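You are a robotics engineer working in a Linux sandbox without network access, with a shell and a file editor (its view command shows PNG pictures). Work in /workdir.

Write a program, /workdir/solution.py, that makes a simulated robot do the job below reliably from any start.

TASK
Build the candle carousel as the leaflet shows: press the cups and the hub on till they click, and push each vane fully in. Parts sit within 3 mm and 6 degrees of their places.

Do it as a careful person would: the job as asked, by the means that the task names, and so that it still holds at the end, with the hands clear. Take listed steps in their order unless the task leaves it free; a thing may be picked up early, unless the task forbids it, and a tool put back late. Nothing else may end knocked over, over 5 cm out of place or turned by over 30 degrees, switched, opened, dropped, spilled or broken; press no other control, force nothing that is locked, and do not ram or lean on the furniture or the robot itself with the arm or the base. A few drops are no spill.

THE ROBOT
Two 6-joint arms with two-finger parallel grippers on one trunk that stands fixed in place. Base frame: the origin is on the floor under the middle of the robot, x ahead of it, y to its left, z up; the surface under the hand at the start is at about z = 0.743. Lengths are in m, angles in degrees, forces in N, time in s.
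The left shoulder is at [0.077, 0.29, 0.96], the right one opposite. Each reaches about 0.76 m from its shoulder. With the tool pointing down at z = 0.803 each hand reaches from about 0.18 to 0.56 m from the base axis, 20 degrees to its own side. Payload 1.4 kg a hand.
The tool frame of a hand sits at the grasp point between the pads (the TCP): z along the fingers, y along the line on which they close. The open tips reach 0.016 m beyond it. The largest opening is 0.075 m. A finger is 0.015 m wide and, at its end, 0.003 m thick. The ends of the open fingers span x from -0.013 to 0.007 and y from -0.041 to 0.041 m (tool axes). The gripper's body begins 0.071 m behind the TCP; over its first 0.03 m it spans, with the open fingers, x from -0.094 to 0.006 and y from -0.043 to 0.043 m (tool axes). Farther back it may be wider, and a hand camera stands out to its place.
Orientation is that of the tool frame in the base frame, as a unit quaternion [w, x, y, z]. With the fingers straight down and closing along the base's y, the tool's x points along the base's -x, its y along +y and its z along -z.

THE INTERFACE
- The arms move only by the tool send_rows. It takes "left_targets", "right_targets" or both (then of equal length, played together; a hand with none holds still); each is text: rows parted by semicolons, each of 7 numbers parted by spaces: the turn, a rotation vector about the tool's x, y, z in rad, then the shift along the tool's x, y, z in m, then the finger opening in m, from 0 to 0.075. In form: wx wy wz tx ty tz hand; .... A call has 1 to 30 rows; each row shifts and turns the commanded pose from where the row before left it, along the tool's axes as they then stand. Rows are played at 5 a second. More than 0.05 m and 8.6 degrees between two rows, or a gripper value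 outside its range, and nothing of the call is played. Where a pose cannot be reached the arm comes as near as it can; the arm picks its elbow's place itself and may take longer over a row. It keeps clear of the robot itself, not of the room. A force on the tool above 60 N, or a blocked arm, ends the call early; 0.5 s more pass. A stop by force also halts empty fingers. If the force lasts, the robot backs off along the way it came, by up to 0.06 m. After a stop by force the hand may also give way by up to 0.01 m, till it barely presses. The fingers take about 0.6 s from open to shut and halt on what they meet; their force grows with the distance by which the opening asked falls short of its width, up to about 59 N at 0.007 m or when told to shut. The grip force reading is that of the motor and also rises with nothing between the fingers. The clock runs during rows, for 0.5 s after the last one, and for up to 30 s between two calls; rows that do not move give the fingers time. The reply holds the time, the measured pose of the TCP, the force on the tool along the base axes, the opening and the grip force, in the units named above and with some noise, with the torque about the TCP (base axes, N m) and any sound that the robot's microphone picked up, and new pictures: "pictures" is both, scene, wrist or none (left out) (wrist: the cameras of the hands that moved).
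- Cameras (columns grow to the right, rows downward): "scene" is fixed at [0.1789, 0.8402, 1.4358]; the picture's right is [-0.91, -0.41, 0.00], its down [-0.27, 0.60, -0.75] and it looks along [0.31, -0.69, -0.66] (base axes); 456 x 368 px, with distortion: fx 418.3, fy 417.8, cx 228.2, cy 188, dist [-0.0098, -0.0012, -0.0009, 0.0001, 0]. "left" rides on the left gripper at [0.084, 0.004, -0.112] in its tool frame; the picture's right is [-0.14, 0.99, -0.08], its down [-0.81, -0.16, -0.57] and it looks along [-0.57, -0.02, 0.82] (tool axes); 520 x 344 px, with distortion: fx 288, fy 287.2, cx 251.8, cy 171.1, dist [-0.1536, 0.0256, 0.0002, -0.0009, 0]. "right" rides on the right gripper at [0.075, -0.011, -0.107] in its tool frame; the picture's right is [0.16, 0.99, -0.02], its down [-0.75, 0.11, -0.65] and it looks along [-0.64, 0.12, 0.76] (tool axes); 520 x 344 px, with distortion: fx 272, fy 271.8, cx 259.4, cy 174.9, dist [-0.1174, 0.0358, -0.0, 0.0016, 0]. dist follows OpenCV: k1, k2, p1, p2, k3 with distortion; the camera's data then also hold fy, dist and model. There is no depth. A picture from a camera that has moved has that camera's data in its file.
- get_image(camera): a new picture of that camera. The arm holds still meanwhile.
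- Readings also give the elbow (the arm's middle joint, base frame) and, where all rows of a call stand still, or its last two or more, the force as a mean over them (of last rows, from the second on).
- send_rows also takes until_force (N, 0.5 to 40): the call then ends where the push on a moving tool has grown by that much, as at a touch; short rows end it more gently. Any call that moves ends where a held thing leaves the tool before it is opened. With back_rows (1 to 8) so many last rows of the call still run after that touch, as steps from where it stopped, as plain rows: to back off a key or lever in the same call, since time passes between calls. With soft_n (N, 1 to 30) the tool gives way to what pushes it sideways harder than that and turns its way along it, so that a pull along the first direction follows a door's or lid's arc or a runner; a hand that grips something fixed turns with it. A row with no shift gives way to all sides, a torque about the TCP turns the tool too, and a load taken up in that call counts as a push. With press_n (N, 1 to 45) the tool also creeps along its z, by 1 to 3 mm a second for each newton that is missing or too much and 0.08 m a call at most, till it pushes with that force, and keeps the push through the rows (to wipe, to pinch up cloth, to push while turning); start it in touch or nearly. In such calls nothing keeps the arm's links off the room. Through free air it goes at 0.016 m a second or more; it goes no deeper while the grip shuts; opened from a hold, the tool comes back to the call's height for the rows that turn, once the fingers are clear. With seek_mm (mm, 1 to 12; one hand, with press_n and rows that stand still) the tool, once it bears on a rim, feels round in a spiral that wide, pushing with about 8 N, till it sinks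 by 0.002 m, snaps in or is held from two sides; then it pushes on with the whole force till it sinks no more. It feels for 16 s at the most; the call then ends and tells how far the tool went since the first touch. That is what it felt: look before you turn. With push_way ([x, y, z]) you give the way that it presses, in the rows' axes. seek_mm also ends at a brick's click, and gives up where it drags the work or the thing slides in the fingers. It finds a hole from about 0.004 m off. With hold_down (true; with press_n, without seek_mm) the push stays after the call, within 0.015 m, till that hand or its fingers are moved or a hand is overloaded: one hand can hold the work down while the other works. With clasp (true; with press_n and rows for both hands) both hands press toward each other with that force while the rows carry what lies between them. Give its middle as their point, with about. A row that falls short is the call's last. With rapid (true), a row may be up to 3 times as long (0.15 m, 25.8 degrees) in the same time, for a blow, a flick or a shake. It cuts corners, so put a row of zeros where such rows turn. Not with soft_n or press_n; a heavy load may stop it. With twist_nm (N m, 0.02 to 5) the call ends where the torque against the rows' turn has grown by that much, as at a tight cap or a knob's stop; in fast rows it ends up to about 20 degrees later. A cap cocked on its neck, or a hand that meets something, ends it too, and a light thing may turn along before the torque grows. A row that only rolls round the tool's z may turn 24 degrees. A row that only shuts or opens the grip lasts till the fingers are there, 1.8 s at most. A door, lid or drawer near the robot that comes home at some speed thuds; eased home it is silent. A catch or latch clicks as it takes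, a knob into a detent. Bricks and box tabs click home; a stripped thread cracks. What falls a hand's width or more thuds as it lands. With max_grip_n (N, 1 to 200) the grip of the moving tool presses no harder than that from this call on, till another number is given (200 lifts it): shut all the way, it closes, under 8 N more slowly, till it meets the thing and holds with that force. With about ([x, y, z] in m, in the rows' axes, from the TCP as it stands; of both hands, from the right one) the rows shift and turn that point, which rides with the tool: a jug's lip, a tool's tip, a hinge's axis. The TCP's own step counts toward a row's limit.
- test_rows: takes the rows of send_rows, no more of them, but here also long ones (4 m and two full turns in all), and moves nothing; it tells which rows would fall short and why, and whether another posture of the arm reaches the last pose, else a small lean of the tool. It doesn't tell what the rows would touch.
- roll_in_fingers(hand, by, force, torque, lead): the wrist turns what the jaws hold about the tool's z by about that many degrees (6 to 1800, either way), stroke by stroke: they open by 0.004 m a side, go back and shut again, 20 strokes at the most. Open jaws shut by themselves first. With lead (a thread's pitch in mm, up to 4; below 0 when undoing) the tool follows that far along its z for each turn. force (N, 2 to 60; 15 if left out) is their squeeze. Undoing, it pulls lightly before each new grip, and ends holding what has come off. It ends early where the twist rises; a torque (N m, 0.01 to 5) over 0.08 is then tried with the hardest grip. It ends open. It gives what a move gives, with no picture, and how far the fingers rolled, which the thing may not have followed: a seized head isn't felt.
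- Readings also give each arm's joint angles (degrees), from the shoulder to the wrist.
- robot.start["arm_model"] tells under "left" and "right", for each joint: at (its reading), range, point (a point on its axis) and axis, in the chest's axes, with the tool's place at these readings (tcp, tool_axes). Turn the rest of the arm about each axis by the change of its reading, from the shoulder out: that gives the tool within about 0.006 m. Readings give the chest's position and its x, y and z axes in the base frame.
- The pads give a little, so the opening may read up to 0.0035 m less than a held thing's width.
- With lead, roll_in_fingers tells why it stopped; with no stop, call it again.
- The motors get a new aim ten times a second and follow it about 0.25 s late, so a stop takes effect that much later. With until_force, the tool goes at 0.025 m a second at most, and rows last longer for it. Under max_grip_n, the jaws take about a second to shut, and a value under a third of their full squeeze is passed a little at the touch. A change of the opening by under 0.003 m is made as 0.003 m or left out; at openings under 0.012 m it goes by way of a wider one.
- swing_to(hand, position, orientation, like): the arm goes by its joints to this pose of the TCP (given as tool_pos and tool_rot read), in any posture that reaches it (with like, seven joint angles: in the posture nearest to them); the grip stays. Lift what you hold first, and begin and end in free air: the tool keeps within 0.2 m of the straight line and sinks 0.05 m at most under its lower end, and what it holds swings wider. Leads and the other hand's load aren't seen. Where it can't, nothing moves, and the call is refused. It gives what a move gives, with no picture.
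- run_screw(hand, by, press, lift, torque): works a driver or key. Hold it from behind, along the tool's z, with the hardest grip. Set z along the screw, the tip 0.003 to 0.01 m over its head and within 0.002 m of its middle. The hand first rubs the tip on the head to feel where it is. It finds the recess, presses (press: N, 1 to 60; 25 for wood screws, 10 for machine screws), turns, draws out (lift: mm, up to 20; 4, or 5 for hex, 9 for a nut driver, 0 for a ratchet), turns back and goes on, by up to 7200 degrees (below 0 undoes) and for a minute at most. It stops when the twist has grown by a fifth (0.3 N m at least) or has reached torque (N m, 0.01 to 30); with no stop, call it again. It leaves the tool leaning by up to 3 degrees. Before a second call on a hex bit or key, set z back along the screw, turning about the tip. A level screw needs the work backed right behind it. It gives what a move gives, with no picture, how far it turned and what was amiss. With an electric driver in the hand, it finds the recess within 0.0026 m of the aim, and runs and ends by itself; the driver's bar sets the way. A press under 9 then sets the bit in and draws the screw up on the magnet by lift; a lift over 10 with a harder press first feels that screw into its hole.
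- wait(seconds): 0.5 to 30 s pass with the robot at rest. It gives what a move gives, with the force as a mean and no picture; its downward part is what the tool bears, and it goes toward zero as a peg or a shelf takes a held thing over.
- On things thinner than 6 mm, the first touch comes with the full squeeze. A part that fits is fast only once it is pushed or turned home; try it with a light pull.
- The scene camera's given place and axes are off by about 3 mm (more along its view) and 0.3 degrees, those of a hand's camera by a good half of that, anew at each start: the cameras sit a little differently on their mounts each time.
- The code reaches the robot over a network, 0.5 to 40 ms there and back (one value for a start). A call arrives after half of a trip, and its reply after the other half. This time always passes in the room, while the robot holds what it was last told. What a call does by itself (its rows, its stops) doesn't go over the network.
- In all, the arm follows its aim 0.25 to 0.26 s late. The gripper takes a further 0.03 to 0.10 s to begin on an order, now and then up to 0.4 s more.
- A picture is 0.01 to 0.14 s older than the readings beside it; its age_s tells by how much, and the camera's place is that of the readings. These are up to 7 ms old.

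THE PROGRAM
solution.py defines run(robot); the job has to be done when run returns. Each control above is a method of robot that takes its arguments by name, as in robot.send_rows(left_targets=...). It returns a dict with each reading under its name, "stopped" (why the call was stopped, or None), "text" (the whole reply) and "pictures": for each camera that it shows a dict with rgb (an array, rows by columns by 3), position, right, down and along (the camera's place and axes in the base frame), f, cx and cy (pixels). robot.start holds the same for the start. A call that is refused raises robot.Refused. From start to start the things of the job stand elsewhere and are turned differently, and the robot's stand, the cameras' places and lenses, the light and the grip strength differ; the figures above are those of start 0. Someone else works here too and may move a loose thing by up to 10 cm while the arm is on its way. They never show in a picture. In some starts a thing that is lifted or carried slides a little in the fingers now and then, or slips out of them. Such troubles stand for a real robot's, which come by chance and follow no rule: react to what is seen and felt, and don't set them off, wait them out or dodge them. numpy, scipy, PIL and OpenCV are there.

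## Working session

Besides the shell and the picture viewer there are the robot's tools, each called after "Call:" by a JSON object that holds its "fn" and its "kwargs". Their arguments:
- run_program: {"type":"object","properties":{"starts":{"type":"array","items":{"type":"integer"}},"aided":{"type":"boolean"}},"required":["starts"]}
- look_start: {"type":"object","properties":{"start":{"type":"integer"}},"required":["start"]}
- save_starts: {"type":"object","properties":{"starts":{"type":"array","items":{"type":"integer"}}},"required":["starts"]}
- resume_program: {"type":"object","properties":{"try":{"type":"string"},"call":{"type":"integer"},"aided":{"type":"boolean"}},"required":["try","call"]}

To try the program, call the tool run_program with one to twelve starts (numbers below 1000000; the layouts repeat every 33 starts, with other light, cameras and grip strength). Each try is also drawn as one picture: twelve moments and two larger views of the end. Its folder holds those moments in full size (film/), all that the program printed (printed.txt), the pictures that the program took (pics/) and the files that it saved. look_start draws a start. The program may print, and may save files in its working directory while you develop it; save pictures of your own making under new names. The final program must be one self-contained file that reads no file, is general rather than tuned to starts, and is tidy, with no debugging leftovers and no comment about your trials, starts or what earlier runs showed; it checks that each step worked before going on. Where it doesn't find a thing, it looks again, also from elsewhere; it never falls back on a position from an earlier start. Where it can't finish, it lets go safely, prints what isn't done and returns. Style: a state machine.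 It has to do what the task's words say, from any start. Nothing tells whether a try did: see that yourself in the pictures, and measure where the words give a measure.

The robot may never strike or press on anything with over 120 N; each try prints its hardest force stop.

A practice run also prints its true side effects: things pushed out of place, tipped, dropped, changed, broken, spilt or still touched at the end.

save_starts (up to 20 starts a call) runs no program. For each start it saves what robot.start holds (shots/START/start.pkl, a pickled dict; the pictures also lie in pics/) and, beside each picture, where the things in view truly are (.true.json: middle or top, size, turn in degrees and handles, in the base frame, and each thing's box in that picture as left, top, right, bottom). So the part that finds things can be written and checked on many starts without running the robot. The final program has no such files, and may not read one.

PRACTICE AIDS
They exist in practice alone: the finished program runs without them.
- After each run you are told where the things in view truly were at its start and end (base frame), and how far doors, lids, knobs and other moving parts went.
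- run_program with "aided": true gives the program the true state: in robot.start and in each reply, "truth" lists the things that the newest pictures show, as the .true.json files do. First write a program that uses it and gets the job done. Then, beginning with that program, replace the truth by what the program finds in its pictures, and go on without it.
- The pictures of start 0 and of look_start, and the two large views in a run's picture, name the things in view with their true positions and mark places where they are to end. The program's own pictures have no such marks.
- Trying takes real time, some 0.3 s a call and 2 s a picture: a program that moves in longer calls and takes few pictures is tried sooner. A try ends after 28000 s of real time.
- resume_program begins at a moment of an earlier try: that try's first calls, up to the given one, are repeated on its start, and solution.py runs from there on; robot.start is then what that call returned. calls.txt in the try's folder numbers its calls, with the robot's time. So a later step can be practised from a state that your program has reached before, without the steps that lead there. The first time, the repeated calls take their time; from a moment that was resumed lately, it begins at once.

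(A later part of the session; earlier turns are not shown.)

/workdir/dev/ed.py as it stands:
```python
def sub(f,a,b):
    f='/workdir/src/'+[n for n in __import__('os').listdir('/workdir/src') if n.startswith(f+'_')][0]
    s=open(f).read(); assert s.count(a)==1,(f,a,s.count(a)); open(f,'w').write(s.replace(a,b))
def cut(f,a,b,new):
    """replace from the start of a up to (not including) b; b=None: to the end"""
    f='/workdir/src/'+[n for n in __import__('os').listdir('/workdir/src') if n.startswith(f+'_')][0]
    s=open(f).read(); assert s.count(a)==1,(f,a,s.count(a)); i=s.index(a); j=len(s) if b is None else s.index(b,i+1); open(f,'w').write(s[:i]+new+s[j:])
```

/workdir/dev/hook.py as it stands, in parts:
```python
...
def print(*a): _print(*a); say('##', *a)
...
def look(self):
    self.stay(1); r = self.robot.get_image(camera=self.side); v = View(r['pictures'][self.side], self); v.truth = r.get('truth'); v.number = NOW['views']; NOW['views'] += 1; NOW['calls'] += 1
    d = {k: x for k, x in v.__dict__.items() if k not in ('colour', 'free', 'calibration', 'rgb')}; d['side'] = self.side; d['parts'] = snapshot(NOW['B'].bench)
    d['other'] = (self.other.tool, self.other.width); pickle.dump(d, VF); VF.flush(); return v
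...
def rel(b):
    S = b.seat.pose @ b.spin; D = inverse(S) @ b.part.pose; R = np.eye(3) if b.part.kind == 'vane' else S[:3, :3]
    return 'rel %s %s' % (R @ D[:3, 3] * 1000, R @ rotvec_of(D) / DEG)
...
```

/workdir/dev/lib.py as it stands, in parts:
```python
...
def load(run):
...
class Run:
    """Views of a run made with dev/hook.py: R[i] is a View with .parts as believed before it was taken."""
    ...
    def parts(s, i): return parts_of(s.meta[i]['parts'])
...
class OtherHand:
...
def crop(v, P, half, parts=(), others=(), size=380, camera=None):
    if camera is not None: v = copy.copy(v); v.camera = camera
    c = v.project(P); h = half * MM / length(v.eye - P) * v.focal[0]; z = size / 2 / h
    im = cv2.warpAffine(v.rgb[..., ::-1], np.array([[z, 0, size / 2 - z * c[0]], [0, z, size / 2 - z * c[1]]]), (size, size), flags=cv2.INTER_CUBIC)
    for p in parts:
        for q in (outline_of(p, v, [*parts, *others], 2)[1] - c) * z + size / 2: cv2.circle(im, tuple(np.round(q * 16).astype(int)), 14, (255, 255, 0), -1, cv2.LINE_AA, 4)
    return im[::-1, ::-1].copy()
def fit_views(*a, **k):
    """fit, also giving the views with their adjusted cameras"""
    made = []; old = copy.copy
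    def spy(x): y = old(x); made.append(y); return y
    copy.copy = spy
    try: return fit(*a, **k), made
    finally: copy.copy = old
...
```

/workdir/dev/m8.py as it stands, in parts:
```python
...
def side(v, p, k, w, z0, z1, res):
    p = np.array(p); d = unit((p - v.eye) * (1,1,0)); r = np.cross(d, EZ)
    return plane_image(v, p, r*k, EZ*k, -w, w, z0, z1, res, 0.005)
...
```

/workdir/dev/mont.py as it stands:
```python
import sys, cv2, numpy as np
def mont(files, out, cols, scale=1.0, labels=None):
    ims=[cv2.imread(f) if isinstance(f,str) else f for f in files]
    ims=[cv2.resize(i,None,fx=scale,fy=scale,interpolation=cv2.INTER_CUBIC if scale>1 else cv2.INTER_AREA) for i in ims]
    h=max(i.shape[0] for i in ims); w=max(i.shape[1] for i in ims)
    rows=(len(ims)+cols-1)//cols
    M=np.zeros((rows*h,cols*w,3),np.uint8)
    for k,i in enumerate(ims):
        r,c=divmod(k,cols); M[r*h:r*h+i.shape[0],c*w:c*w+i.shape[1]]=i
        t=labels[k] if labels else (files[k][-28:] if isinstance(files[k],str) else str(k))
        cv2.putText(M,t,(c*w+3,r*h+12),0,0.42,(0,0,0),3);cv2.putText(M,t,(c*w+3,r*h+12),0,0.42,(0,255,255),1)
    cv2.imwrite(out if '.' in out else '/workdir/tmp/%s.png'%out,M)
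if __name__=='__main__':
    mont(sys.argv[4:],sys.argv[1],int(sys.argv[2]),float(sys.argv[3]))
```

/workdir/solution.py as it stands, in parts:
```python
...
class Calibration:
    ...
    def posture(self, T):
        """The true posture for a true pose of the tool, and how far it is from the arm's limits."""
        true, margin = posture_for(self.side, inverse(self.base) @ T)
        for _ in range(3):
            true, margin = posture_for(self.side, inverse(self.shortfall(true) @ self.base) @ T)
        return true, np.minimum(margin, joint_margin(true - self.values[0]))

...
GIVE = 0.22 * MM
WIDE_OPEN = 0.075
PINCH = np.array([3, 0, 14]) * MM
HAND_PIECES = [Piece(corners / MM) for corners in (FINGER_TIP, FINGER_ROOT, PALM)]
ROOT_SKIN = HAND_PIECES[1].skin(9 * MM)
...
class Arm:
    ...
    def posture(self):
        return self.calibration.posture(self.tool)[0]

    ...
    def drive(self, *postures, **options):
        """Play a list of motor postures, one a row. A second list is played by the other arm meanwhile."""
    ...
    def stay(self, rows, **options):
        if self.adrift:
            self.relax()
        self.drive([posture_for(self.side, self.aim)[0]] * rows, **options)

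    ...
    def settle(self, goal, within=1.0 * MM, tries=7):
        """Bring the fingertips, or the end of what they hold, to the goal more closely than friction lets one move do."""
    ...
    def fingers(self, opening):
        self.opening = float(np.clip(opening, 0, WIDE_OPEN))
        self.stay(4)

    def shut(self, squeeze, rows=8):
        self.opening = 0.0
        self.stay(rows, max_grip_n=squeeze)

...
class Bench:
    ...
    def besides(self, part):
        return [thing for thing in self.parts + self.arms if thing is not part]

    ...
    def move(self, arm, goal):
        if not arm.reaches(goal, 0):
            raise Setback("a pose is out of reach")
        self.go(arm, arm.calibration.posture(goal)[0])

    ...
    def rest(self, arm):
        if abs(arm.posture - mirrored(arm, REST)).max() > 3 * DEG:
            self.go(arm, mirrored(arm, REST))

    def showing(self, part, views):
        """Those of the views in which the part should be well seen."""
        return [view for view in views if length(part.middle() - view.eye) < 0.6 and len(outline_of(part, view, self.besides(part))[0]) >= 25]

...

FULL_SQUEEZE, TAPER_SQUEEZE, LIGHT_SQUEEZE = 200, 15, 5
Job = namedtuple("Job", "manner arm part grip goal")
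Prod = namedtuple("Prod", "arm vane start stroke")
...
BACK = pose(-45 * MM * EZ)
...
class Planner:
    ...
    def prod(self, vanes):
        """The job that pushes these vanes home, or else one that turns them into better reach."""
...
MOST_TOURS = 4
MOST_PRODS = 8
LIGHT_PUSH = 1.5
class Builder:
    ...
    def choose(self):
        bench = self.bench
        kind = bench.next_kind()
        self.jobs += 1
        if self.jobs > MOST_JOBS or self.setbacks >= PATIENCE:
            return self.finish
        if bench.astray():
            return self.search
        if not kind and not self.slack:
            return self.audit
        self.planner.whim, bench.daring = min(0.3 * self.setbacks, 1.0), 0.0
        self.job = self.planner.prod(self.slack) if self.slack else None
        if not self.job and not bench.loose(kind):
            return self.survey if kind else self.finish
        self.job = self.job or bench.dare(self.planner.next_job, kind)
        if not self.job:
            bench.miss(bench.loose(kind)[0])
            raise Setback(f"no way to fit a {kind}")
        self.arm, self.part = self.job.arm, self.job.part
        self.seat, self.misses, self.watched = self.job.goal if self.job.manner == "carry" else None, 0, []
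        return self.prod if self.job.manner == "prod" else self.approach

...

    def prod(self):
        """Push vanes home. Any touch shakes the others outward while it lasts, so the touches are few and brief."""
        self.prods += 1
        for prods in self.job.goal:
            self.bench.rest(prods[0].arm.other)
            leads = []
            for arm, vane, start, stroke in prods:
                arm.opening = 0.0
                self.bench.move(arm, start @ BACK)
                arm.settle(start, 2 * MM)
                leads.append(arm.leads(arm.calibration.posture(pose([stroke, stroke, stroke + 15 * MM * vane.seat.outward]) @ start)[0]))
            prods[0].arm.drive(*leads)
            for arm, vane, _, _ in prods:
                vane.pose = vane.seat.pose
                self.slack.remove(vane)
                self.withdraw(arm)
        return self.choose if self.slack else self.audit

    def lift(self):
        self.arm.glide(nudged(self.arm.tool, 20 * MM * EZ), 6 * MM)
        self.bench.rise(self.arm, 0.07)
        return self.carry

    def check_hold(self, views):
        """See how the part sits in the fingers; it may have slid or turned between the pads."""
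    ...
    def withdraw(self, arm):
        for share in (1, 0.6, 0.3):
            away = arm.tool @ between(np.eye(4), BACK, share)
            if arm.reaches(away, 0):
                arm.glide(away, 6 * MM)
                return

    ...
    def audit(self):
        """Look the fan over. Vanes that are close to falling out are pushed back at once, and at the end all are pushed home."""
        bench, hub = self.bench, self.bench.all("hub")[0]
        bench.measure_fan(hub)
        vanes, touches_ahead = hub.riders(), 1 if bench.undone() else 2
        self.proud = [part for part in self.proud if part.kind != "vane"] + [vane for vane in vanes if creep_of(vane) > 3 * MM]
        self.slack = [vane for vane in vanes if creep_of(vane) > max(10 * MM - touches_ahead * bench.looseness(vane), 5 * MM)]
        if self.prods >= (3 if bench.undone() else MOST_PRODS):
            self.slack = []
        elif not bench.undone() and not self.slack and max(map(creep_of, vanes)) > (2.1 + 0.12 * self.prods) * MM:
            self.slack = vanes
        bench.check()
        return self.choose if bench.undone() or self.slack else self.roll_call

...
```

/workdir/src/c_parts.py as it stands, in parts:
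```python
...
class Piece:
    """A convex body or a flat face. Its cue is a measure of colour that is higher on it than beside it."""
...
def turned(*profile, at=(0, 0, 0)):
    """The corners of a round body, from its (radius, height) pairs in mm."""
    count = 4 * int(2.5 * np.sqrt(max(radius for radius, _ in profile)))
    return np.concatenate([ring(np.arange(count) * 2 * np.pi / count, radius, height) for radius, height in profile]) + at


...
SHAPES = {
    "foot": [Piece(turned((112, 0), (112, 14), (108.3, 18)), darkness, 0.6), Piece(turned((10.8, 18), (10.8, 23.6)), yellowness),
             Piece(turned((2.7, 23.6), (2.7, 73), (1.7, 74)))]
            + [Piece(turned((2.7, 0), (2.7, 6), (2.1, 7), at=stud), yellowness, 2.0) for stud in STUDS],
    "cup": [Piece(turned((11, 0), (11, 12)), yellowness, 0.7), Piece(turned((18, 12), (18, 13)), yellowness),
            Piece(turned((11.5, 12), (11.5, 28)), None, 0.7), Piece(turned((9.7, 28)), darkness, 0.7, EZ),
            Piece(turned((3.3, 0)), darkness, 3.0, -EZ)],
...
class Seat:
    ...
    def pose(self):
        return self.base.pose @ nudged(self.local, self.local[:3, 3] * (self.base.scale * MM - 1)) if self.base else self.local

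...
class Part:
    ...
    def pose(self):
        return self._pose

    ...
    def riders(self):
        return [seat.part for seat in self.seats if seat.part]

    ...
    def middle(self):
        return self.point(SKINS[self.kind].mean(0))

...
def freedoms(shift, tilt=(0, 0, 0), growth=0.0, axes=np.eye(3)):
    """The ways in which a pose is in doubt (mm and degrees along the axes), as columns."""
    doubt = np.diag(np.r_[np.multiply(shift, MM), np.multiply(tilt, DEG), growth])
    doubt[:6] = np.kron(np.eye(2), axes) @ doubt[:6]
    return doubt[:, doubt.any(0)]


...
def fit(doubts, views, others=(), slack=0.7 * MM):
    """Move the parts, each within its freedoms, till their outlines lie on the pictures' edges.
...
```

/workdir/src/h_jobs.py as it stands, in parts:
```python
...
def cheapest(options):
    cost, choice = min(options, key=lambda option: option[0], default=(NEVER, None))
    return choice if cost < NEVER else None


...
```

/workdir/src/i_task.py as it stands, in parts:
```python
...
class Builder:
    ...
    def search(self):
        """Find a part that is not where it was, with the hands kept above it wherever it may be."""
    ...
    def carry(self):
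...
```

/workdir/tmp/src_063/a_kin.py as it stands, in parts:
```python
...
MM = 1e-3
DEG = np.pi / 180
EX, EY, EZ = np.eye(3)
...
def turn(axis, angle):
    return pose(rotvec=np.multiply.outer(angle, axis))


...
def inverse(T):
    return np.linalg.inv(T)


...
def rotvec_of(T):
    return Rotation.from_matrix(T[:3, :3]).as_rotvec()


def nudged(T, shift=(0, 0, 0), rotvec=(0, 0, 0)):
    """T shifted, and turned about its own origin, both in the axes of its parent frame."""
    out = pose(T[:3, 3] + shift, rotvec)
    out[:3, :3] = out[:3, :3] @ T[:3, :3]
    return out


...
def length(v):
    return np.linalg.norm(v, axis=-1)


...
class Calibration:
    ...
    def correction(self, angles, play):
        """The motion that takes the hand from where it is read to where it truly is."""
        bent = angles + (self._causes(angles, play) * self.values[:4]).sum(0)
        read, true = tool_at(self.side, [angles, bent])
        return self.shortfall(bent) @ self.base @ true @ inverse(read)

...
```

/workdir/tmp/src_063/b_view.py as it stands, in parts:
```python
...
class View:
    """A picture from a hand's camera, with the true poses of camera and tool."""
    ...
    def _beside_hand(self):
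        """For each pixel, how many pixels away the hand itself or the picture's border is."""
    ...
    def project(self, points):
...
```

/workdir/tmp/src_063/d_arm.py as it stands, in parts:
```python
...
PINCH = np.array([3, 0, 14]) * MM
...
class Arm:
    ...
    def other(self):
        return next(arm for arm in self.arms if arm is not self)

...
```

View /workdir/tmp/a.png

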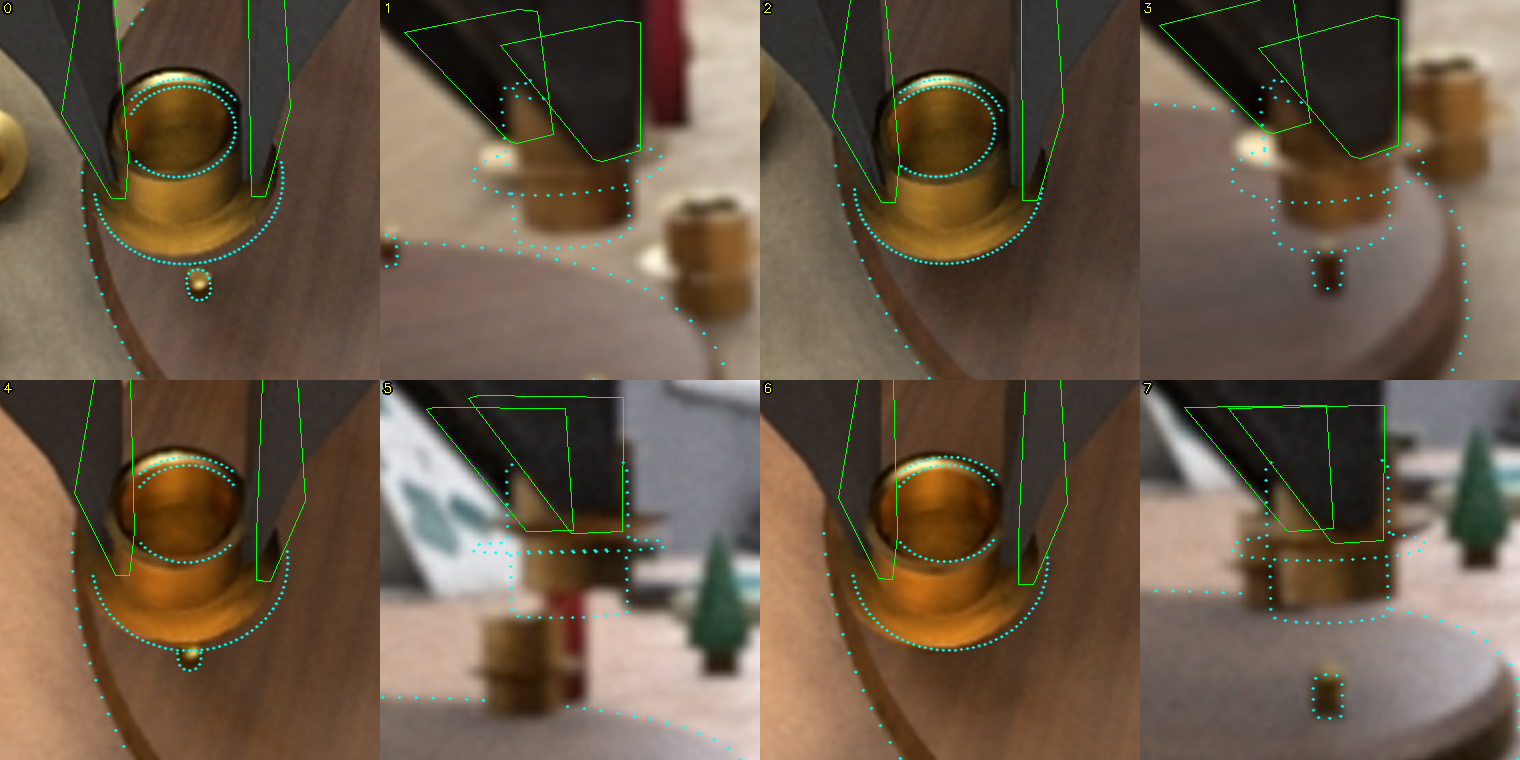

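```bash
cd /workdir/dev; cat > cd.py <<'E'
# collects cup alignments (views, believed parts, felt height) into tmp/cups.pkl
from lib import *
import re
out=[]
for d in sorted(glob.glob('/workdir/runs/06[346-9]_*')):
    run=d.split('/')[-1]; R=Run(run); cur=None
    for l in open(d+'/dev.txt'):
        if 'JOB' in l: cur=dict(run=run,ms=[],first=True) if ' cup ' in l else None
        if not cur: continue
        m=re.search(r'fit (measure|sight) \[(\d+), (\d+)\]',l)
        if m: cur['ms']=(cur['ms'] if m[1]=='measure' else [])+[int(m[2])]
        m=re.search(r'sway ([-\d.]+) rel \[([^\]]*)\]',l)
        if m and cur['ms']:
            i=cur['ms'][-1]; rel=np.array(m[2].split(),float); k=i+2
            P=R.parts(i+1); V=[R[i],R[i+1]]; tool=V[1].other[0]; tip=carry(tool,PINCH)
            c=min((p for p in P if p.kind=='cup' and not p.seat),key=lambda p:length(p.middle()-tip)); b=P[0]; before=(inverse(tool)@c.pose)[:3,3]*1000
            fit({b:freedoms((1.5,1.5,1),(0,0,.3)),c:freedoms([1.5]*3)},V,P+[OtherHand(V)],1.5*MM)
            hold=(inverse(tool)@c.pose)[:3,3]*1000; w=V[1].eye-c.place
            seat=min(b.seats[:4],key=lambda s:length(s.mouth-c.place))
            print(run,i,V[0].side[0],'first' if cur['first'] else '     ','sway %4s z %.1f'%(m[1],rel[2]),'hold',before.round(1),hold.round(1),'tip over dish %.1f'%(hold[2]-16-14*c.scale),'felt %.1f'%(hold[2]-16-14*c.scale+rel[2]-7*c.scale),'watch %.2f %.0f'%(length(w),np.arcsin(w[2]/length(w))/DEG))
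            out.append(dict(run=run,ms=cur['ms'],first=cur['first'],sway=float(m[1]),true_z=(c.place-seat.pose[:3,3])[2]*1000-rel[2]+7*c.scale,old=(c.place-seat.pose[:3,3])*1000))
            cur=dict(run=run,ms=[],first=False)
pickle.dump(out,open('/workdir/tmp/cups.pkl','wb'))
E
OMP_NUM_THREADS=1 timeout 500 python cd.py
```

```text
063_start120 51 r first sway  2.9 z 4.6 hold [ 2.1  1.5 30.4] [ 2.1  1.6 30.7] tip over dish 1.3 felt -0.7 watch 0.25 11
063_start120 62 r first sway  2.9 z 6.1 hold [ 2.7  1.3 28.5] [ 2.1  1.8 28.9] tip over dish -0.4 felt -1.0 watch 0.25 21
063_start120 75 l first sway  2.3 z 6.8 hold [ 3.   0.8 28.9] [ 3.2  0.4 28.5] tip over dish -0.8 felt -0.7 watch 0.26 21
063_start120 95 r first sway  2.5 z 6.0 hold [-0.5 -0.9 29.4] [-1.2 -0.3 29.4] tip over dish 0.0 felt -0.6 watch 0.32 22
063_start121 41 l first sway  2.4 z 8.6 hold [ 6.  -0.7 28.2] [ 6.1 -0.7 28. ] tip over dish -1.6 felt 0.2 watch 0.33 21
063_start121 52 r first sway  2.6 z 7.9 hold [ 2.4  1.1 29.9] [ 2.2  0.8 29.8] tip over dish 0.2 felt 1.3 watch 0.26 20
063_start121 63 l first sway  2.4 z 6.9 hold [ 3.8  0.2 28.9] [ 4.1 -0.1 28.8] tip over dish -0.9 felt -0.8 watch 0.26 21
063_start121 97 r first sway  3.3 z 4.6 hold [ 1.8 -0.6 32.1] [ 1.5 -1.  31.9] tip over dish 2.3 felt 0.1 watch 0.33 21
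063_start123 84 l first sway  5.1 z 6.4 hold [ 3.4 -0.3 27.5] [ 3.5 -0.3 27.6] tip over dish -2.2 felt -2.7 watch 0.33 21
063_start123 99 r first sway 12.3 z 2.1 hold [-1.3  4.1 38.5] [-0.3  3.7 35.8] tip over dish 6.0 felt 1.2 watch 0.27 20
063_start123 108 r       sway 15.4 z 1.7 hold [-1.   3.7 38.7] [-1.2  4.2 39.4] tip over dish 9.6 felt 4.3 watch 0.26 21
063_start123 117 r       sway 14.9 z 2.0 hold [ 0.1  2.6 35.3] [-0.2  2.7 35.9] tip over dish 6.1 felt 1.2 watch 0.33 21
063_start123 130 r first sway  2.9 z 5.2 hold [ 4.3  1.5 31.1] [ 4.6  1.5 31.3] tip over dish 1.5 felt -0.2 watch 0.27 12
063_start126 48 l first sway  6.3 z 7.8 hold [ 2.8 -0.  27.9] [ 3.  -0.4 27.9] tip over dish -1.3 felt -0.1 watch 0.26 10
063_start126 59 r first sway 14.4 z 5.4 hold [ 0.   0.7 32.6] [ 0.3  0.6 33. ] tip over dish 3.7 felt 2.5 watch 0.33 20
063_start126 77 r first sway  8.8 z 2.1 hold [-2.2  0.3 36.1] [-2.5  1.  36.6] tip over dish 7.4 felt 2.8 watch 0.33 21
063_start126 98 r first sway 15.9 z 4.4 hold [ 3.6  0.2 32.2] [ 3.5  0.5 32.9] tip over dish 3.6 felt 1.4 watch 0.42 30
063_start152 48 r first sway  2.3 z 7.3 hold [ 2.   0.6 29.6] [ 1.9  0.6 29.4] tip over dish -0.7 felt -0.5 watch 0.26 21
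063_start152 61 r first sway  2.2 z 6.6 hold [ 3.5  1.  30.6] [ 3.6  1.3 31.1] tip over dish 0.9 felt 0.5 watch 0.26 11
063_start152 72 r first sway  2.3 z 7.2 hold [ 2.4  0.8 29. ] [ 2.3  0.9 29. ] tip over dish -1.2 felt -1.0 watch 0.26 10
063_start152 90 r first sway  1.8 z 8.4 hold [ 0.7  0.  29.2] [ 0.5  0.2 29. ] tip over dish -1.1 felt 0.2 watch 0.33 21
063_start155 46 r first sway  2.3 z 7.0 hold [-0.3  0.7 31.6] [-0.2  0.2 30.7] tip over dish 0.7 felt 0.8 watch 0.34 20
063_start155 57 r first sway  2.5 z 6.9 hold [ 0.5  1.  28.4] [ 0.4  0.6 28.1] tip over dish -1.8 felt -1.9 watch 0.26 20
063_start155 68 l first sway  2.6 z 8.0 hold [ 3.  -0.6 25.4] [ 2.5 -0.4 25.1] tip over dish -4.9 felt -3.9 watch 0.26 20
063_start155 79 r first sway  2.3 z 6.8 hold [ 1.8 -0.3 28.2] [ 2.6 -0.9 27. ] tip over dish -2.9 felt -3.1 watch 0.33 20
063_start157 48 r first sway  7.3 z 7.4 hold [ 1.1  1.2 27.5] [ 1.3  1.6 27.2] tip over dish -1.9 felt -1.0 watch 0.26 11
063_start157 59 r first sway 10.5 z 8.1 hold [ 3.3  1.2 27.6] [ 3.3  1.4 27.1] tip over dish -2.0 felt -0.5 watch 0.26 21
063_start157 68 r       sway  3.7 z 7.9 hold [ 3.   0.4 27.6] [ 2.8  0.2 27. ] tip over dish -2.1 felt -0.7 watch 0.33 21
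063_start157 83 r first sway  8.0 z 6.7 hold [ 2.   0.9 27. ] [ 2.1  0.9 27.3] tip over dish -1.8 felt -1.7 watch 0.33 11
063_start157 94 r first sway  6.7 z 5.9 hold [ 1.5 -0.2 29.3] [ 2.  -0.4 29.1] tip over dish 0.0 felt -0.6 watch 0.33 21
063_start170 62 l first sway  2.4 z 5.8 hold [ 2.4  0.1 27.2] [ 2.6 -0.2 27. ] tip over dish -1.9 felt -2.6 watch 0.26 21
063_start170 77 r first sway  2.9 z 5.9 hold [ 0.1  0.6 30.6] [ 0.4  0.5 30.1] tip over dish 1.1 felt 0.6 watch 0.33 20
063_start170 88 r first sway  2.8 z 4.2 hold [ 2.4 -0.6 28.9] [ 2.3 -0.7 29.1] tip over dish 0.2 felt -2.1 watch 0.26 11
063_start170 386 l first sway  2.8 z 29.2 hold [12.4  1.4 22.6] [12.8  1.9 22.3] tip over dish -6.7 felt 16.1 watch 0.26 17
063_start170 394 l       sway  5.3 z 24.6 hold [ 6.6  1.5 24.8] [ 6.3  2.1 23.5] tip over dish -5.4 felt 12.7 watch 0.26 17
063_start170 412 l first sway  2.5 z 27.0 hold [ 7.1  0.1 23.4] [ 7.   0.1 23.3] tip over dish -5.7 felt 14.9 watch 0.26 17
063_start170 422 l       sway  2.8 z 26.6 hold [ 3.2  1.3 24.4] [ 3.3  1.3 23. ] tip over dish -5.9 felt 14.2 watch 0.26 17
064_start121 43 r first sway 18.8 z 3.7 hold [-0.7  2.5 32.5] [-1.   2.8 32.3] tip over dish 2.7 felt -0.4 watch 0.33 21
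064_start121 55 r       sway 15.5 z 2.7 hold [-2.   3.8 35.3] [-2.1  3.2 35.1] tip over dish 5.5 felt 1.4 watch 0.33 21
064_start121 64 r       sway 17.0 z 3.4 hold [-1.2  1.3 32. ] [-1.4  1.6 32.4] tip over dish 2.7 felt -0.7 watch 0.42 41
064_start121 82 l first sway  3.0 z 8.2 hold [ 4.4 -0.3 27.9] [ 4.6 -0.9 28. ] tip over dish -1.6 felt -0.2 watch 0.33 21
064_start121 93 r first sway  2.8 z 8.2 hold [ 0.4  2.  29.8] [ 0.5  2.1 29.4] tip over dish -0.2 felt 1.1 watch 0.26 21
064_start121 106 l first sway  2.4 z 7.6 hold [ 4.5 -0.2 29. ] [ 4.4 -0.  28.9] tip over dish -0.7 felt 0.0 watch 0.26 21
064_start121 122 r first sway  2.6 z 7.6 hold [ 2.4  2.1 29.2] [ 2.5  2.5 29.3] tip over dish -0.3 felt 0.5 watch 0.26 21
064_start123 63 r first sway  2.8 z 7.6 hold [ 2.6  1.7 27. ] [ 2.8  1.8 26.8] tip over dish -3.0 felt -2.3 watch 0.26 21
064_start123 78 r first sway 15.2 z 1.7 hold [-1.5  4.4 36.3] [-2.3  4.2 37.3] tip over dish 7.5 felt 2.3 watch 0.26 11
064_start123 87 r       sway 14.4 z 1.4 hold [-1.9  2.9 37.7] [-2.4  3.  37.3] tip over dish 7.5 felt 2.0 watch 0.33 10
064_start123 96 r       sway 15.0 z 1.3 hold [ 0.1  2.  33.1] [-0.3  1.7 33.4] tip over dish 3.6 felt -2.0 watch 0.33 31
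064_start123 109 r       sway 15.2 z 2.3 hold [-0.4  1.9 33.6] [-0.8  2.1 34.1] tip over dish 4.3 felt -0.3 watch 0.33 11
064_start123 126 r first sway  3.8 z 0.6 hold [ 3.8  2.9 33.1] [ 3.7  3.4 33.6] tip over dish 3.8 felt -2.5 watch 0.26 21
064_start123 137 l first sway  3.5 z 6.8 hold [ 0.9 -0.8 30.6] [ 1.1 -1.2 30.3] tip over dish 0.5 felt 0.4 watch 0.33 21
064_start123 152 r first sway  2.1 z 4.3 hold [-1.6  1.  29.4] [-0.9  1.3 30.7] tip over dish 0.9 felt -1.7 watch 0.34 21
064_start126 56 l first sway  3.2 z 7.3 hold [ 2.7 -0.9 27.9] [ 3.  -0.9 27.6] tip over dish -1.7 felt -1.0 watch 0.26 20
064_start126 69 r first sway  6.6 z 7.3 hold [ 1.4  0.9 29.8] [ 1.3  1.  28.8] tip over dish -0.4 felt 0.2 watch 0.26 21
064_start126 84 r first sway  4.0 z 6.7 hold [ 0.3  1.5 31.3] [ 0.8  1.3 29.5] tip over dish 0.2 felt 0.3 watch 0.33 20
064_start126 104 r first sway  3.3 z 6.9 hold [ 3.8  0.1 27.5] [ 4.1  0.1 27.3] tip over dish -1.9 felt -1.6 watch 0.26 11
064_start170 62 l first sway  2.6 z 5.6 hold [ 3.3  0.7 28.4] [ 3.5  0.9 28.5] tip over dish -0.4 felt -1.3 watch 0.26 20
064_start170 73 l first sway  2.7 z 6.3 hold [ 1.9  0.1 27.4] [ 1.9 -0.2 27.3] tip over dish -1.7 felt -1.9 watch 0.26 21
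064_start170 86 r first sway  2.6 z 5.8 hold [ 1.2 -0.5 28.9] [ 1.1 -0.5 29. ] tip over dish 0.0 felt -0.7 watch 0.26 11
064_start170 104 r first sway  2.3 z 5.9 hold [ 2.6 -1.9 30.3] [ 2.4 -2.1 30.2] tip over dish 1.3 felt 0.7 watch 0.26 11
```

```bash
cd /workdir/dev; cat > _a.py <<'E'
from lib import *
ims=[]; found=[]
for run in ('063_start155','063_start157','064_start170','064_start121'):
    R=Run(run); best=[]
    for i in range(40,min(len(R),140)):
        m=R.meta[i]; v=View.__new__(View); v.__dict__.update(m); P=R.parts(i)
        for n,c in enumerate(P):
            if c.kind=='cup' and c.seat and not c.riders():
                w=v.eye-c.middle(); q=v.project(c.middle())
                if 40<q[0]<480 and 30<q[1]<200: best.append((length(w)+.25*abs(np.arcsin(w[2]/length(w))),i,n))
    for _,i,n in sorted(best)[:1]+sorted(best)[8:9]:
        v=R[i]; P=R.parts(i); c=P[n]
        s,W=fit_views({c:freedoms((1.5,1.5,1.5))},[v],P,1.5*MM); print(run,i,s,length(v.eye-c.place))
        ims.append(crop(W[0],c.middle(),24,[c],P))
mont(ims,'a',4)
E
OMP_NUM_THREADS=1 timeout 500 python _a.py
```

```text
063_start155 110 [np.float64(0.5450903774765653)] 0.13001954641465338
063_start155 88 [np.float64(0.5366619917454774)] 0.18073144955054846
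063_start157 102 [np.float64(0.5961767720348844)] 0.2656695767627153
063_start157 129 [np.float64(0.6386535955298904)] 0.17940911734172343
064_start170 99 [np.float64(0.5622645881615197)] 0.1543185291538051
064_start170 91 [np.float64(0.5191082859738382)] 0.17689638908828065
064_start121 111 [np.float64(0.5102690861342657)] 0.17937997935436317
064_start121 110 [np.float64(0.5570234765480032)] 0.22217710646154543
```

View /workdir/tmp/a.png

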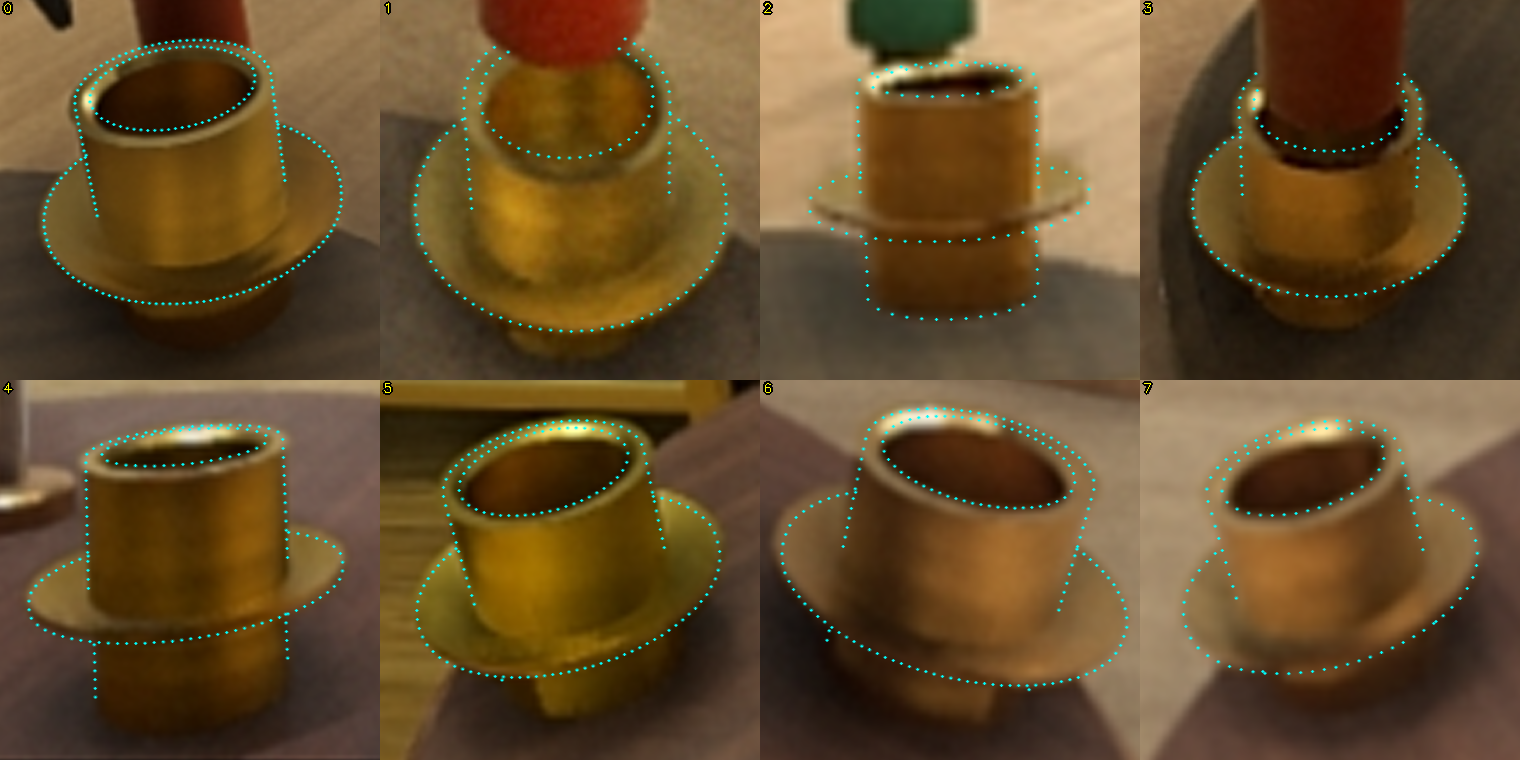

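```bash
cd /workdir/dev; cat > _a.py <<'E'
from lib import *
sets=[]
for run in ('063_start155','063_start157','064_start170','064_start121','064_start123','064_start126','063_start152','063_start120'):
    R=Run(run); n=0
    for l in open(R.dir+'/dev.txt'):
        import re
        m=re.search(r'fit confirm \[(\d+), (\d+), (\d+)\] cup',l)
        if m and n<3:
            i=int(m[1]); P=R.parts(i+2); tip=carry(R[i+2].calibration.correction(R[i+2].angles,R[i+2].play)@R[i+2].read_tool,PINCH)
            c=min((p for p in P if p.kind=='cup'),key=lambda p:length(p.middle()-tip))
            if not c.fallen: sets.append((c,R[i:i+3],[p for p in P if p is not c and length(p.place-c.place)<.2])); n+=1
    best=[]
    for i in range(40,min(len(R),140)):
        v=View.__new__(View); v.__dict__.update(R.meta[i]); P=R.parts(i)
        for n,c in enumerate(P):
            if c.kind=='cup' and c.seat and not c.riders():
                w=v.eye-c.middle(); q=v.project(c.middle())
                if 40<q[0]<480 and 30<q[1]<200: best.append((length(w)+.25*abs(np.arcsin(w[2]/length(w))),i,n))
    for _,i,n in sorted(best)[:9:4]:
        P=R.parts(i); sets.append((P[n],[R[i]],[]))
def shape(d0=12,d1=13,R=18,top=28,ro=11.5,ch=0.01,ri=9.7,zi=28,rb=11):
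    SHAPES['cup']=[Piece(turned((rb,0),(rb,12)),yellowness,.7),Piece(turned((R,d0),(R,d1)),yellowness),Piece(turned((ro,12),(ro,top-ch),(ro-ch,top)),None,.7),Piece(turned((ri,zi)),darkness,.7,EZ),SHAPES['cup'][4]]
def score():
    S=[];G=[]
    for c,V,O in sets:
        t=Part('cup',c.pose,c.scale); S.append(fit({t:freedoms((1.5,1.5,1.5),growth=.03*(len(V)>1))},V,O)[0]); G+=[t.scale/c.scale]*(len(V)>1)
    return np.mean(S),np.mean(G),np.std(G)
print(len(sets))
for k in [{},dict(d0=13,d1=13.5),dict(d0=13.3,d1=14),dict(d0=14,d1=14.5),dict(d0=13.3,d1=14,ch=.7),dict(d0=13.3,d1=14,ch=.7,ri=9.3,zi=27.5),dict(d0=13.3,d1=14,ch=.7,ri=9.5,zi=27.5),dict(d0=13,d1=13.5,ch=.7,ri=9.5,zi=27.5),dict(d0=13.3,d1=14,ch=.7,ri=9.9,zi=27.5),dict(d0=13.3,d1=14,ch=.7,R=17.6),dict(d0=13.3,d1=14,ch=.7,R=18.3),dict(d0=13.3,d1=14,ch=.7,ro=11.8),dict(d0=13.3,d1=14,ch=.7,rb=11.5)]:
    shape(**k); print(k,np.round(score(),3).tolist(),flush=True)
E
OMP_NUM_THREADS=1 timeout 550 python _a.py
```

```text
48
{} [0.578, 0.991, 0.01]
{'d0': 13, 'd1': 13.5} [0.599, 0.996, 0.008]
{'d0': 13.3, 'd1': 14} [0.635, 0.996, 0.007]
{'d0': 14, 'd1': 14.5} [0.617, 0.997, 0.006]
{'d0': 13.3, 'd1': 14, 'ch': 0.7} [0.637, 0.999, 0.006]
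{'d0': 13.3, 'd1': 14, 'ch': 0.7, 'ri': 9.3, 'zi': 27.5} [0.676, 1.005, 0.005]
{'d0': 13.3, 'd1': 14, 'ch': 0.7, 'ri': 9.5, 'zi': 27.5} [0.676, 1.005, 0.005]
{'d0': 13, 'd1': 13.5, 'ch': 0.7, 'ri': 9.5, 'zi': 27.5} [0.637, 1.008, 0.006]
{'d0': 13.3, 'd1': 14, 'ch': 0.7, 'ri': 9.9, 'zi': 27.5} [0.676, 1.005, 0.005]
{'d0': 13.3, 'd1': 14, 'ch': 0.7, 'R': 17.6} [0.623, 1.015, 0.007]
{'d0': 13.3, 'd1': 14, 'ch': 0.7, 'R': 18.3} [0.636, 0.987, 0.005]
{'d0': 13.3, 'd1': 14, 'ch': 0.7, 'ro': 11.8} [0.636, 0.996, 0.007]
{'d0': 13.3, 'd1': 14, 'ch': 0.7, 'rb': 11.5} [0.631, 0.998, 0.006]
```

```bash
cd /workdir/dev; python - <<'E'
s=open('_a.py').read(); i=s.index('for k in [{}')
s=s[:i]+'''
p=dict(d0=13.5,d1=14.1,R=18.1,top=28,ro=11.6,ch=.7,ri=9.6,zi=27.5,rb=11); shape(**p); best=score(); print(best)
for step in (.3,.3,.15):
  for k in p:
    for d in (step,-step):
        q=dict(p); q[k]=round(q[k]+d,2)
        if q['d1']<=q['d0']+.1 or q['ch']<=0: continue
        shape(**q); s=score()
        if s[0]>best[0]+.001: best,p=s,q; break
  print(p,np.round(best,3).tolist(),flush=True)
'''
open('_a.py','w').write(s)
E
OMP_NUM_THREADS=1 timeout 550 python _a.py
```

```text
48
(np.float64(0.6391470948077846), np.float64(1.0004359944476786), np.float64(0.0045261754330496095))
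{'d0': 13.2, 'd1': 14.1, 'R': 17.8, 'top': 28.3, 'ro': 11.6, 'ch': 0.4, 'ri': 9.6, 'zi': 27.5, 'rb': 11} [0.687, 1.012, 0.005]
{'d0': 13.2, 'd1': 14.1, 'R': 17.8, 'top': 28.3, 'ro': 11.6, 'ch': 0.4, 'ri': 9.6, 'zi': 27.5, 'rb': 11} [0.687, 1.012, 0.005]
{'d0': 13.35, 'd1': 14.1, 'R': 17.8, 'top': 28.3, 'ro': 11.6, 'ch': 0.4, 'ri': 9.6, 'zi': 27.5, 'rb': 11} [0.689, 1.013, 0.005]
```

```bash
cd /workdir/dev; cat > ce.py <<'E'
from lib import *
D=[d for d in pickle.load(open('/workdir/tmp/cups.pkl','rb')) if not (d['run']=='063_start170' and d['ms'][0]>300)]
RR={}; data=[]
for d in D:
    R=RR.setdefault(d['run'],None) or Run(d['run']); RR[d['run']]=R
    for i in (d['ms'][0],d['ms'][-1]): data.append((d,R,i,[R[i],R[i+1]]))
def shape(d0=12,d1=13,R=18,top=28,ro=11.5,ch=0.01,ri=9.7,zi=28,rb=11,wi=.7,cue=yellowness,wb=.7):
    SHAPES['cup']=[Piece(turned((rb,0),(rb,12)),cue,wb),Piece(turned((R,d0),(R,d1)),yellowness),Piece(turned((ro,12),(ro,top-ch),(ro-ch,top)),None,.7),Piece(turned((ri,zi)),darkness,wi,EZ),SHAPES['cup'][4]]
def setup(R,i,V,dz=0):
    P=R.parts(i+1); tool=V[1].other[0]; tip=carry(tool,PINCH)
    c=min((p for p in P if p.kind=='cup' and not p.seat),key=lambda p:length(p.middle()-tip)); h=inverse(tool)@c.pose
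    h[:3,3]=np.array([2.3+h[0,2]*-13,0,16+13.3*c.scale+dz])*MM; c.pose=tool@h
    return P,tool,c,[p for p in P if p is not c and length(p.place-c.place)<.25]+[OtherHand(V)]
if __name__=='__main__':
  new=dict(d0=13.3,d1=14.1,ch=.6,zi=27.8)
  for k in [{},new,dict(new,ri=9.4),dict(new,ri=10),dict(new,wi=0),dict(new,wi=.3,cue=None),dict(new,wi=.3,wb=1.5),dict(new,wi=.3,wb=1.5,cue=None)]:
    shape(**k); H=[]; H1=[]; S=[]
    for d,R,i,V in data:
        P,tool,c,O=setup(R,i,V); n=(inverse(tool)@c.pose)[:3,3]; t=Part('cup',c.pose,c.scale)
        fit({t:freedoms([2]*3)},V[:1],O); H1.append(((inverse(tool)@t.pose)[:3,3]-n)*1000)
        for _ in range(2): s=fit({c:freedoms([2]*3)},V,O)
        S.append(s[0]); H.append(((inverse(tool)@c.pose)[:3,3]-n)*1000)
    H=np.array(H);H1=np.array(H1); print({a:b for a,b in k.items() if a not in new},'own',H1.mean(0).round(1),H1.std(0).round(1),'both',H.mean(0).round(1),H.std(0).round(1),'runaway',(abs(H[:,2])>3.5).sum(),len(H),'score %.2f'%np.mean(S),flush=True)
E
OMP_NUM_THREADS=1 timeout 550 python ce.py
```

```text
{} own [-1.4  0.6  3. ] [1.  0.4 1.5] both [-0.8  0.5  1.6] [1.3 0.6 1.7] runaway 13 112 score 0.59
{} own [-0.1  0.5  1.1] [0.9 0.4 1.2] both [-0.1  0.4  0.9] [1.  0.5 1. ] runaway 0 112 score 0.64
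{'ri': 9.4} own [-0.   0.5  0.9] [0.9 0.4 1.1] both [-0.   0.4  0.8] [1.  0.5 0.9] runaway 1 112 score 0.63
{'ri': 10} own [-0.2  0.5  1.2] [1.  0.4 1.4] both [-0.1  0.4  0.9] [1.  0.5 1. ] runaway 0 112 score 0.64
{'wi': 0} own [0.2 0.5 0.3] [0.9 0.4 1.3] both [0.1 0.5 0.3] [1.  0.5 1.1] runaway 1 112 score 0.70
{'wi': 0.3, 'cue': None} own [0.  0.5 0.7] [0.9 0.4 1.3] both [-0.   0.5  0.7] [1.  0.5 1. ] runaway 0 112 score 0.67
{'wi': 0.3, 'wb': 1.5} own [0.  0.5 0.7] [0.9 0.4 1.3] both [0.  0.4 0.5] [1.  0.5 1. ] runaway 1 112 score 0.69
{'wi': 0.3, 'wb': 1.5, 'cue': None} own [0.  0.5 0.7] [0.9 0.4 1.3] both [-0.   0.4  0.6] [1.  0.5 0.9] runaway 0 112 score 0.69
```

```bash
cd /workdir/dev; cat > _e.py <<'E'
from ed import *
sub('c','''    "cup": [Piece(turned((11, 0), (11, 12)), yellowness, 0.7), Piece(turned((18, 12), (18, 13)), yellowness),
            Piece(turned((11.5, 12), (11.5, 28)), None, 0.7), Piece(turned((9.7, 28)), darkness, 0.7, EZ),''',
'''    "cup": [Piece(turned((11, 0), (11, 12)), yellowness), Piece(turned((18, 13.3), (18, 14.1)), yellowness),
            Piece(turned((11.5, 12), (11.5, 27.4), (10.9, 28)), None, 0.7), Piece(turned((9.5, 27.8)), darkness, 0.5, EZ),''')
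E
python _e.py; cat > _a.py <<'E'
from ce import *
H=[]
for d,R,i,V in data:
    P,tool,c,O=setup(R,i,V); n=(inverse(tool)@c.pose)[:3,3]; c.pose=nudged(c.pose,3.6*MM*EZ)
    for views in (V[:1],V,V,V):
        T=[]
        for doubt in (2,6):
            t=Part('cup',c.pose,c.scale); T.append((.04*len(T)-fit({t:freedoms((doubt,1.5,doubt),axes=tool[:3,:3])},views,O)[0],t))
        c.pose=cheapest(T).pose
        if len(views)>1: fit({P[0]:freedoms((1.5,1.5,1),(0,0,.3)),c:freedoms([1.5]*3)},V,P+O[-1:],1.5*MM)
    H.append(((inverse(tool)@c.pose)[:3,3]-n)*1000)
    if abs(H[-1]).max()>3: print(d['run'],i,H[-1],d['sway'])
H=np.array(H); print(H.mean(0),H.std(0))
E
OMP_NUM_THREADS=1 timeout 550 python _a.py
```

```text
063_start121 37 [ 3.34 -0.4   0.38] 2.4
063_start121 41 [ 3.48 -0.38  0.63] 2.4
064_start123 122 [ 3.61  2.36 -1.16] 3.8
064_start123 126 [ 3.5   2.48 -0.86] 3.8
064_start170 104 [-0.34 -0.58  3.6 ] 2.3
[0.19 0.64 0.49] [1.31 1.   1.03]
```

```bash
cd /workdir; grep -n '"cup": \[Piece' -A2 src/c_parts.py
cd dev; cat > _a.py <<'E'
from lib import *
R=Run('065_start152')
def view(i):
    v=View.__new__(View); v.__dict__.update(R.meta[i]); v.calibration=R.cals[v.side]
    v.rgb=cv2.imdecode(v.png,1) if hasattr(v,'png') else cv2.imread(R.files[i+len(R.files)-len(R.meta)])[...,::-1].copy()
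    v.colour=np.sqrt(cv2.GaussianBlur(v.rgb.astype(np.float32)**2,(0,0),0.7)); v.free=v._beside_hand(); return v
for i,true in ((4,9.5),(5,9.5),(14,-.8),(15,-.8),(24,-.4),(25,-.4),(30,-1.5),(31,-1.5),(36,-2.4),(37,-2.4),(46,-.4),(47,-.4),(52,-1.2),(53,-1.2),(58,-1.8),(59,-1.8)):
    v=view(i); out=[]
    for off in (0,-6,6):
        P=R.parts(i); hub=[p for p in P if p.kind=='hub'][0]; h0=hub.pose; hub.pose=h0@turn(EZ,off*DEG)
        s=fit({hub:freedoms((1,1,1),(0,0,4))},[v],P)[0]
        out.append('%.2f %5.1f %s'%(s,rotvec_of(hub.pose@inverse(h0))[2]/DEG,((hub.pose-h0)[:3,3]*1000).round(1)))
    print(i,true,*out,sep=' | ')
E
OMP_NUM_THREADS=1 python _a.py
```

```text
71:    "cup": [Piece(turned((11, 0), (11, 12)), yellowness), Piece(turned((18, 13.3), (18, 14.1)), yellowness),
72-            Piece(turned((11.5, 12), (11.5, 27.4), (10.9, 28)), None, 0.7), Piece(turned((9.5, 27.8)), darkness, 0.5, EZ),
73-            Piece(turned((3.3, 0)), darkness, 3.0, -EZ)],
4 | 9.5 | 0.70  10.1 [ 1.1 -1.6  0.9] | 0.54   5.0 [ 1.4 -2.2  0.4] | 0.70  10.1 [ 1.1 -1.6  1. ]
5 | 9.5 | 0.40   1.0 [ 1.4 -1.   0.3] | 0.41   2.2 [ 1.1 -1.2  0.3] | 0.60   9.2 [ 0.5 -2.  -0. ]
14 | -0.8 | 0.76  -0.3 [-0.9  0.8  0.3] | 0.76  -0.4 [-0.9  0.9  0.3] | 0.76  -0.1 [-0.8  0.8  0.3]
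15 | -0.8 | 0.66  -0.1 [-0.7 -0.3  0.7] | 0.62  -1.9 [-0.7 -0.3  0.7] | 0.66  -0.1 [-0.7 -0.3  0.6]
24 | -0.4 | 0.00  -0.0 [0. 0. 0.] | 0.00  -6.0 [0. 0. 0.] | 0.00   6.0 [0. 0. 0.]
25 | -0.4 | 0.72  -0.5 [-0.1 -0.7  1.1] | 0.72  -0.5 [-0.1 -0.6  1.1] | 0.72  -0.5 [-0.  -0.7  1.1]
30 | -1.5 | 0.70  -1.2 [-0.2  0.   0.9] | 0.70  -1.2 [-0.2  0.1  0.9] | 0.70  -1.2 [-0.2 -0.1  0.9]
31 | -1.5 | 0.00  -0.0 [0. 0. 0.] | 0.00  -6.0 [0. 0. 0.] | 0.00   6.0 [0. 0. 0.]
36 | -2.4 | 0.78  -2.2 [-0.2  0.7  0.6] | 0.78  -2.2 [-0.2  0.8  0.6] | 0.78  -2.2 [-0.2  0.6  0.7]
37 | -2.4 | 0.68  -2.3 [-0.2 -0.3  0.8] | 0.68  -2.3 [-0.2 -0.2  0.9] | 0.68  -2.3 [-0.3 -0.4  0.7]
46 | -0.4 | 0.00  -0.0 [0. 0. 0.] | 0.00  -6.0 [0. 0. 0.] | 0.00   6.0 [0. 0. 0.]
47 | -0.4 | 0.73  -0.1 [-0.6 -0.   1.4] | 0.73  -0.1 [-0.7  0.   1.4] | 0.73  -0.1 [-0.6 -0.1  1.4]
52 | -1.2 | 0.68  -0.6 [-0.1  0.1  0.9] | 0.68  -0.6 [-0.1  0.2  0.8] | 0.68  -0.6 [-0.   0.   0.9]
53 | -1.2 | 0.00  -0.0 [0. 0. 0.] | 0.00  -6.0 [0. 0. 0.] | 0.00   6.0 [0. 0. 0.]
58 | -1.8 | 0.71  -1.2 [-0.4  0.9  0.4] | 0.71  -1.2 [-0.4  1.   0.4] | 0.71  -1.2 [-0.4  0.9  0.5]
59 | -1.8 | 0.69  -1.4 [-0.7  0.1  0.9] | 0.69  -1.4 [-0.6  0.2  0.9] | 0.68  -1.3 [-0.7  0.1  0.8]
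```

```bash
cd /workdir/dev; cat > _e.py <<'E'
from ed import *
cut('i','    def prod(self):','    def lift(self):','''    def prod(self):
        """Push vanes home. Any touch turns the fan a little and shakes the other vanes outward, so the touches are few and brief."""
        bench, hub, planned = self.bench, self.part, self.part.pose
        self.prods += 1
        for prods in self.job.goal:
            bench.rest(prods[0].arm.other)
            for arm, _, start, _ in prods:
                arm.shut(FULL_SQUEEZE, 1)
                bench.move(arm, start @ BACK)
            views, leads = bench.showing(hub, [prod.arm.look() for prod in prods]), []
            if views and fit({hub: freedoms((1, 1, 1), (0, 0, 3))}, views, bench.besides(hub))[0] < 0.3:
                return self.audit
            for arm, vane, start, stroke in prods:
                start = nudged(start, carry(hub.pose @ inverse(planned) @ start, PINCH) - carry(start, PINCH))
                arm.settle(start, 2 * MM)
                leads.append(arm.leads(arm.calibration.posture(pose([stroke, stroke, stroke + 15 * MM * vane.seat.outward]) @ start)[0]))
            prods[0].arm.drive(*leads)
            for arm, vane, _, _ in prods:
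                vane.pose = vane.seat.pose
                self.slack.remove(vane)
                self.withdraw(arm)
        return self.choose if self.slack else self.audit

''')
sub('i','MOST_PRODS = 8','MOST_PRODS = 14')
sub('i','(2.1 + 0.12 * self.prods)','(2.1 + 0.07 * self.prods)')
sub('i','min(0.3 * self.setbacks, 1.0), 0.0','min(0.3 * self.setbacks + 0.04 * self.prods, 1.0), 0.0')
sub('d','''        self.opening = float(np.clip(opening, 0, WIDE_OPEN))
        self.stay(4)
''','''        """Open the fingers, and lift the limit on their squeeze, under which they would shut slowly."""
        self.opening = float(np.clip(opening, 0, WIDE_OPEN))
        self.stay(3)
        self.stay(1, max_grip_n=FULL_SQUEEZE)
''')
sub('d','WIDE_OPEN = 0.075\n','WIDE_OPEN = 0.075\nFULL_SQUEEZE, TAPER_SQUEEZE, LIGHT_SQUEEZE = 200, 15, 5\n')
sub('h','FULL_SQUEEZE, TAPER_SQUEEZE, LIGHT_SQUEEZE = 200, 15, 5\n','')
E
python _e.py; cd ..; cat src/*.py dev/hook.py > solution.py; python -c "import ast;ast.parse(open('solution.py').read())"; cp -r src tmp/src_066
```

```text
(no output)
```

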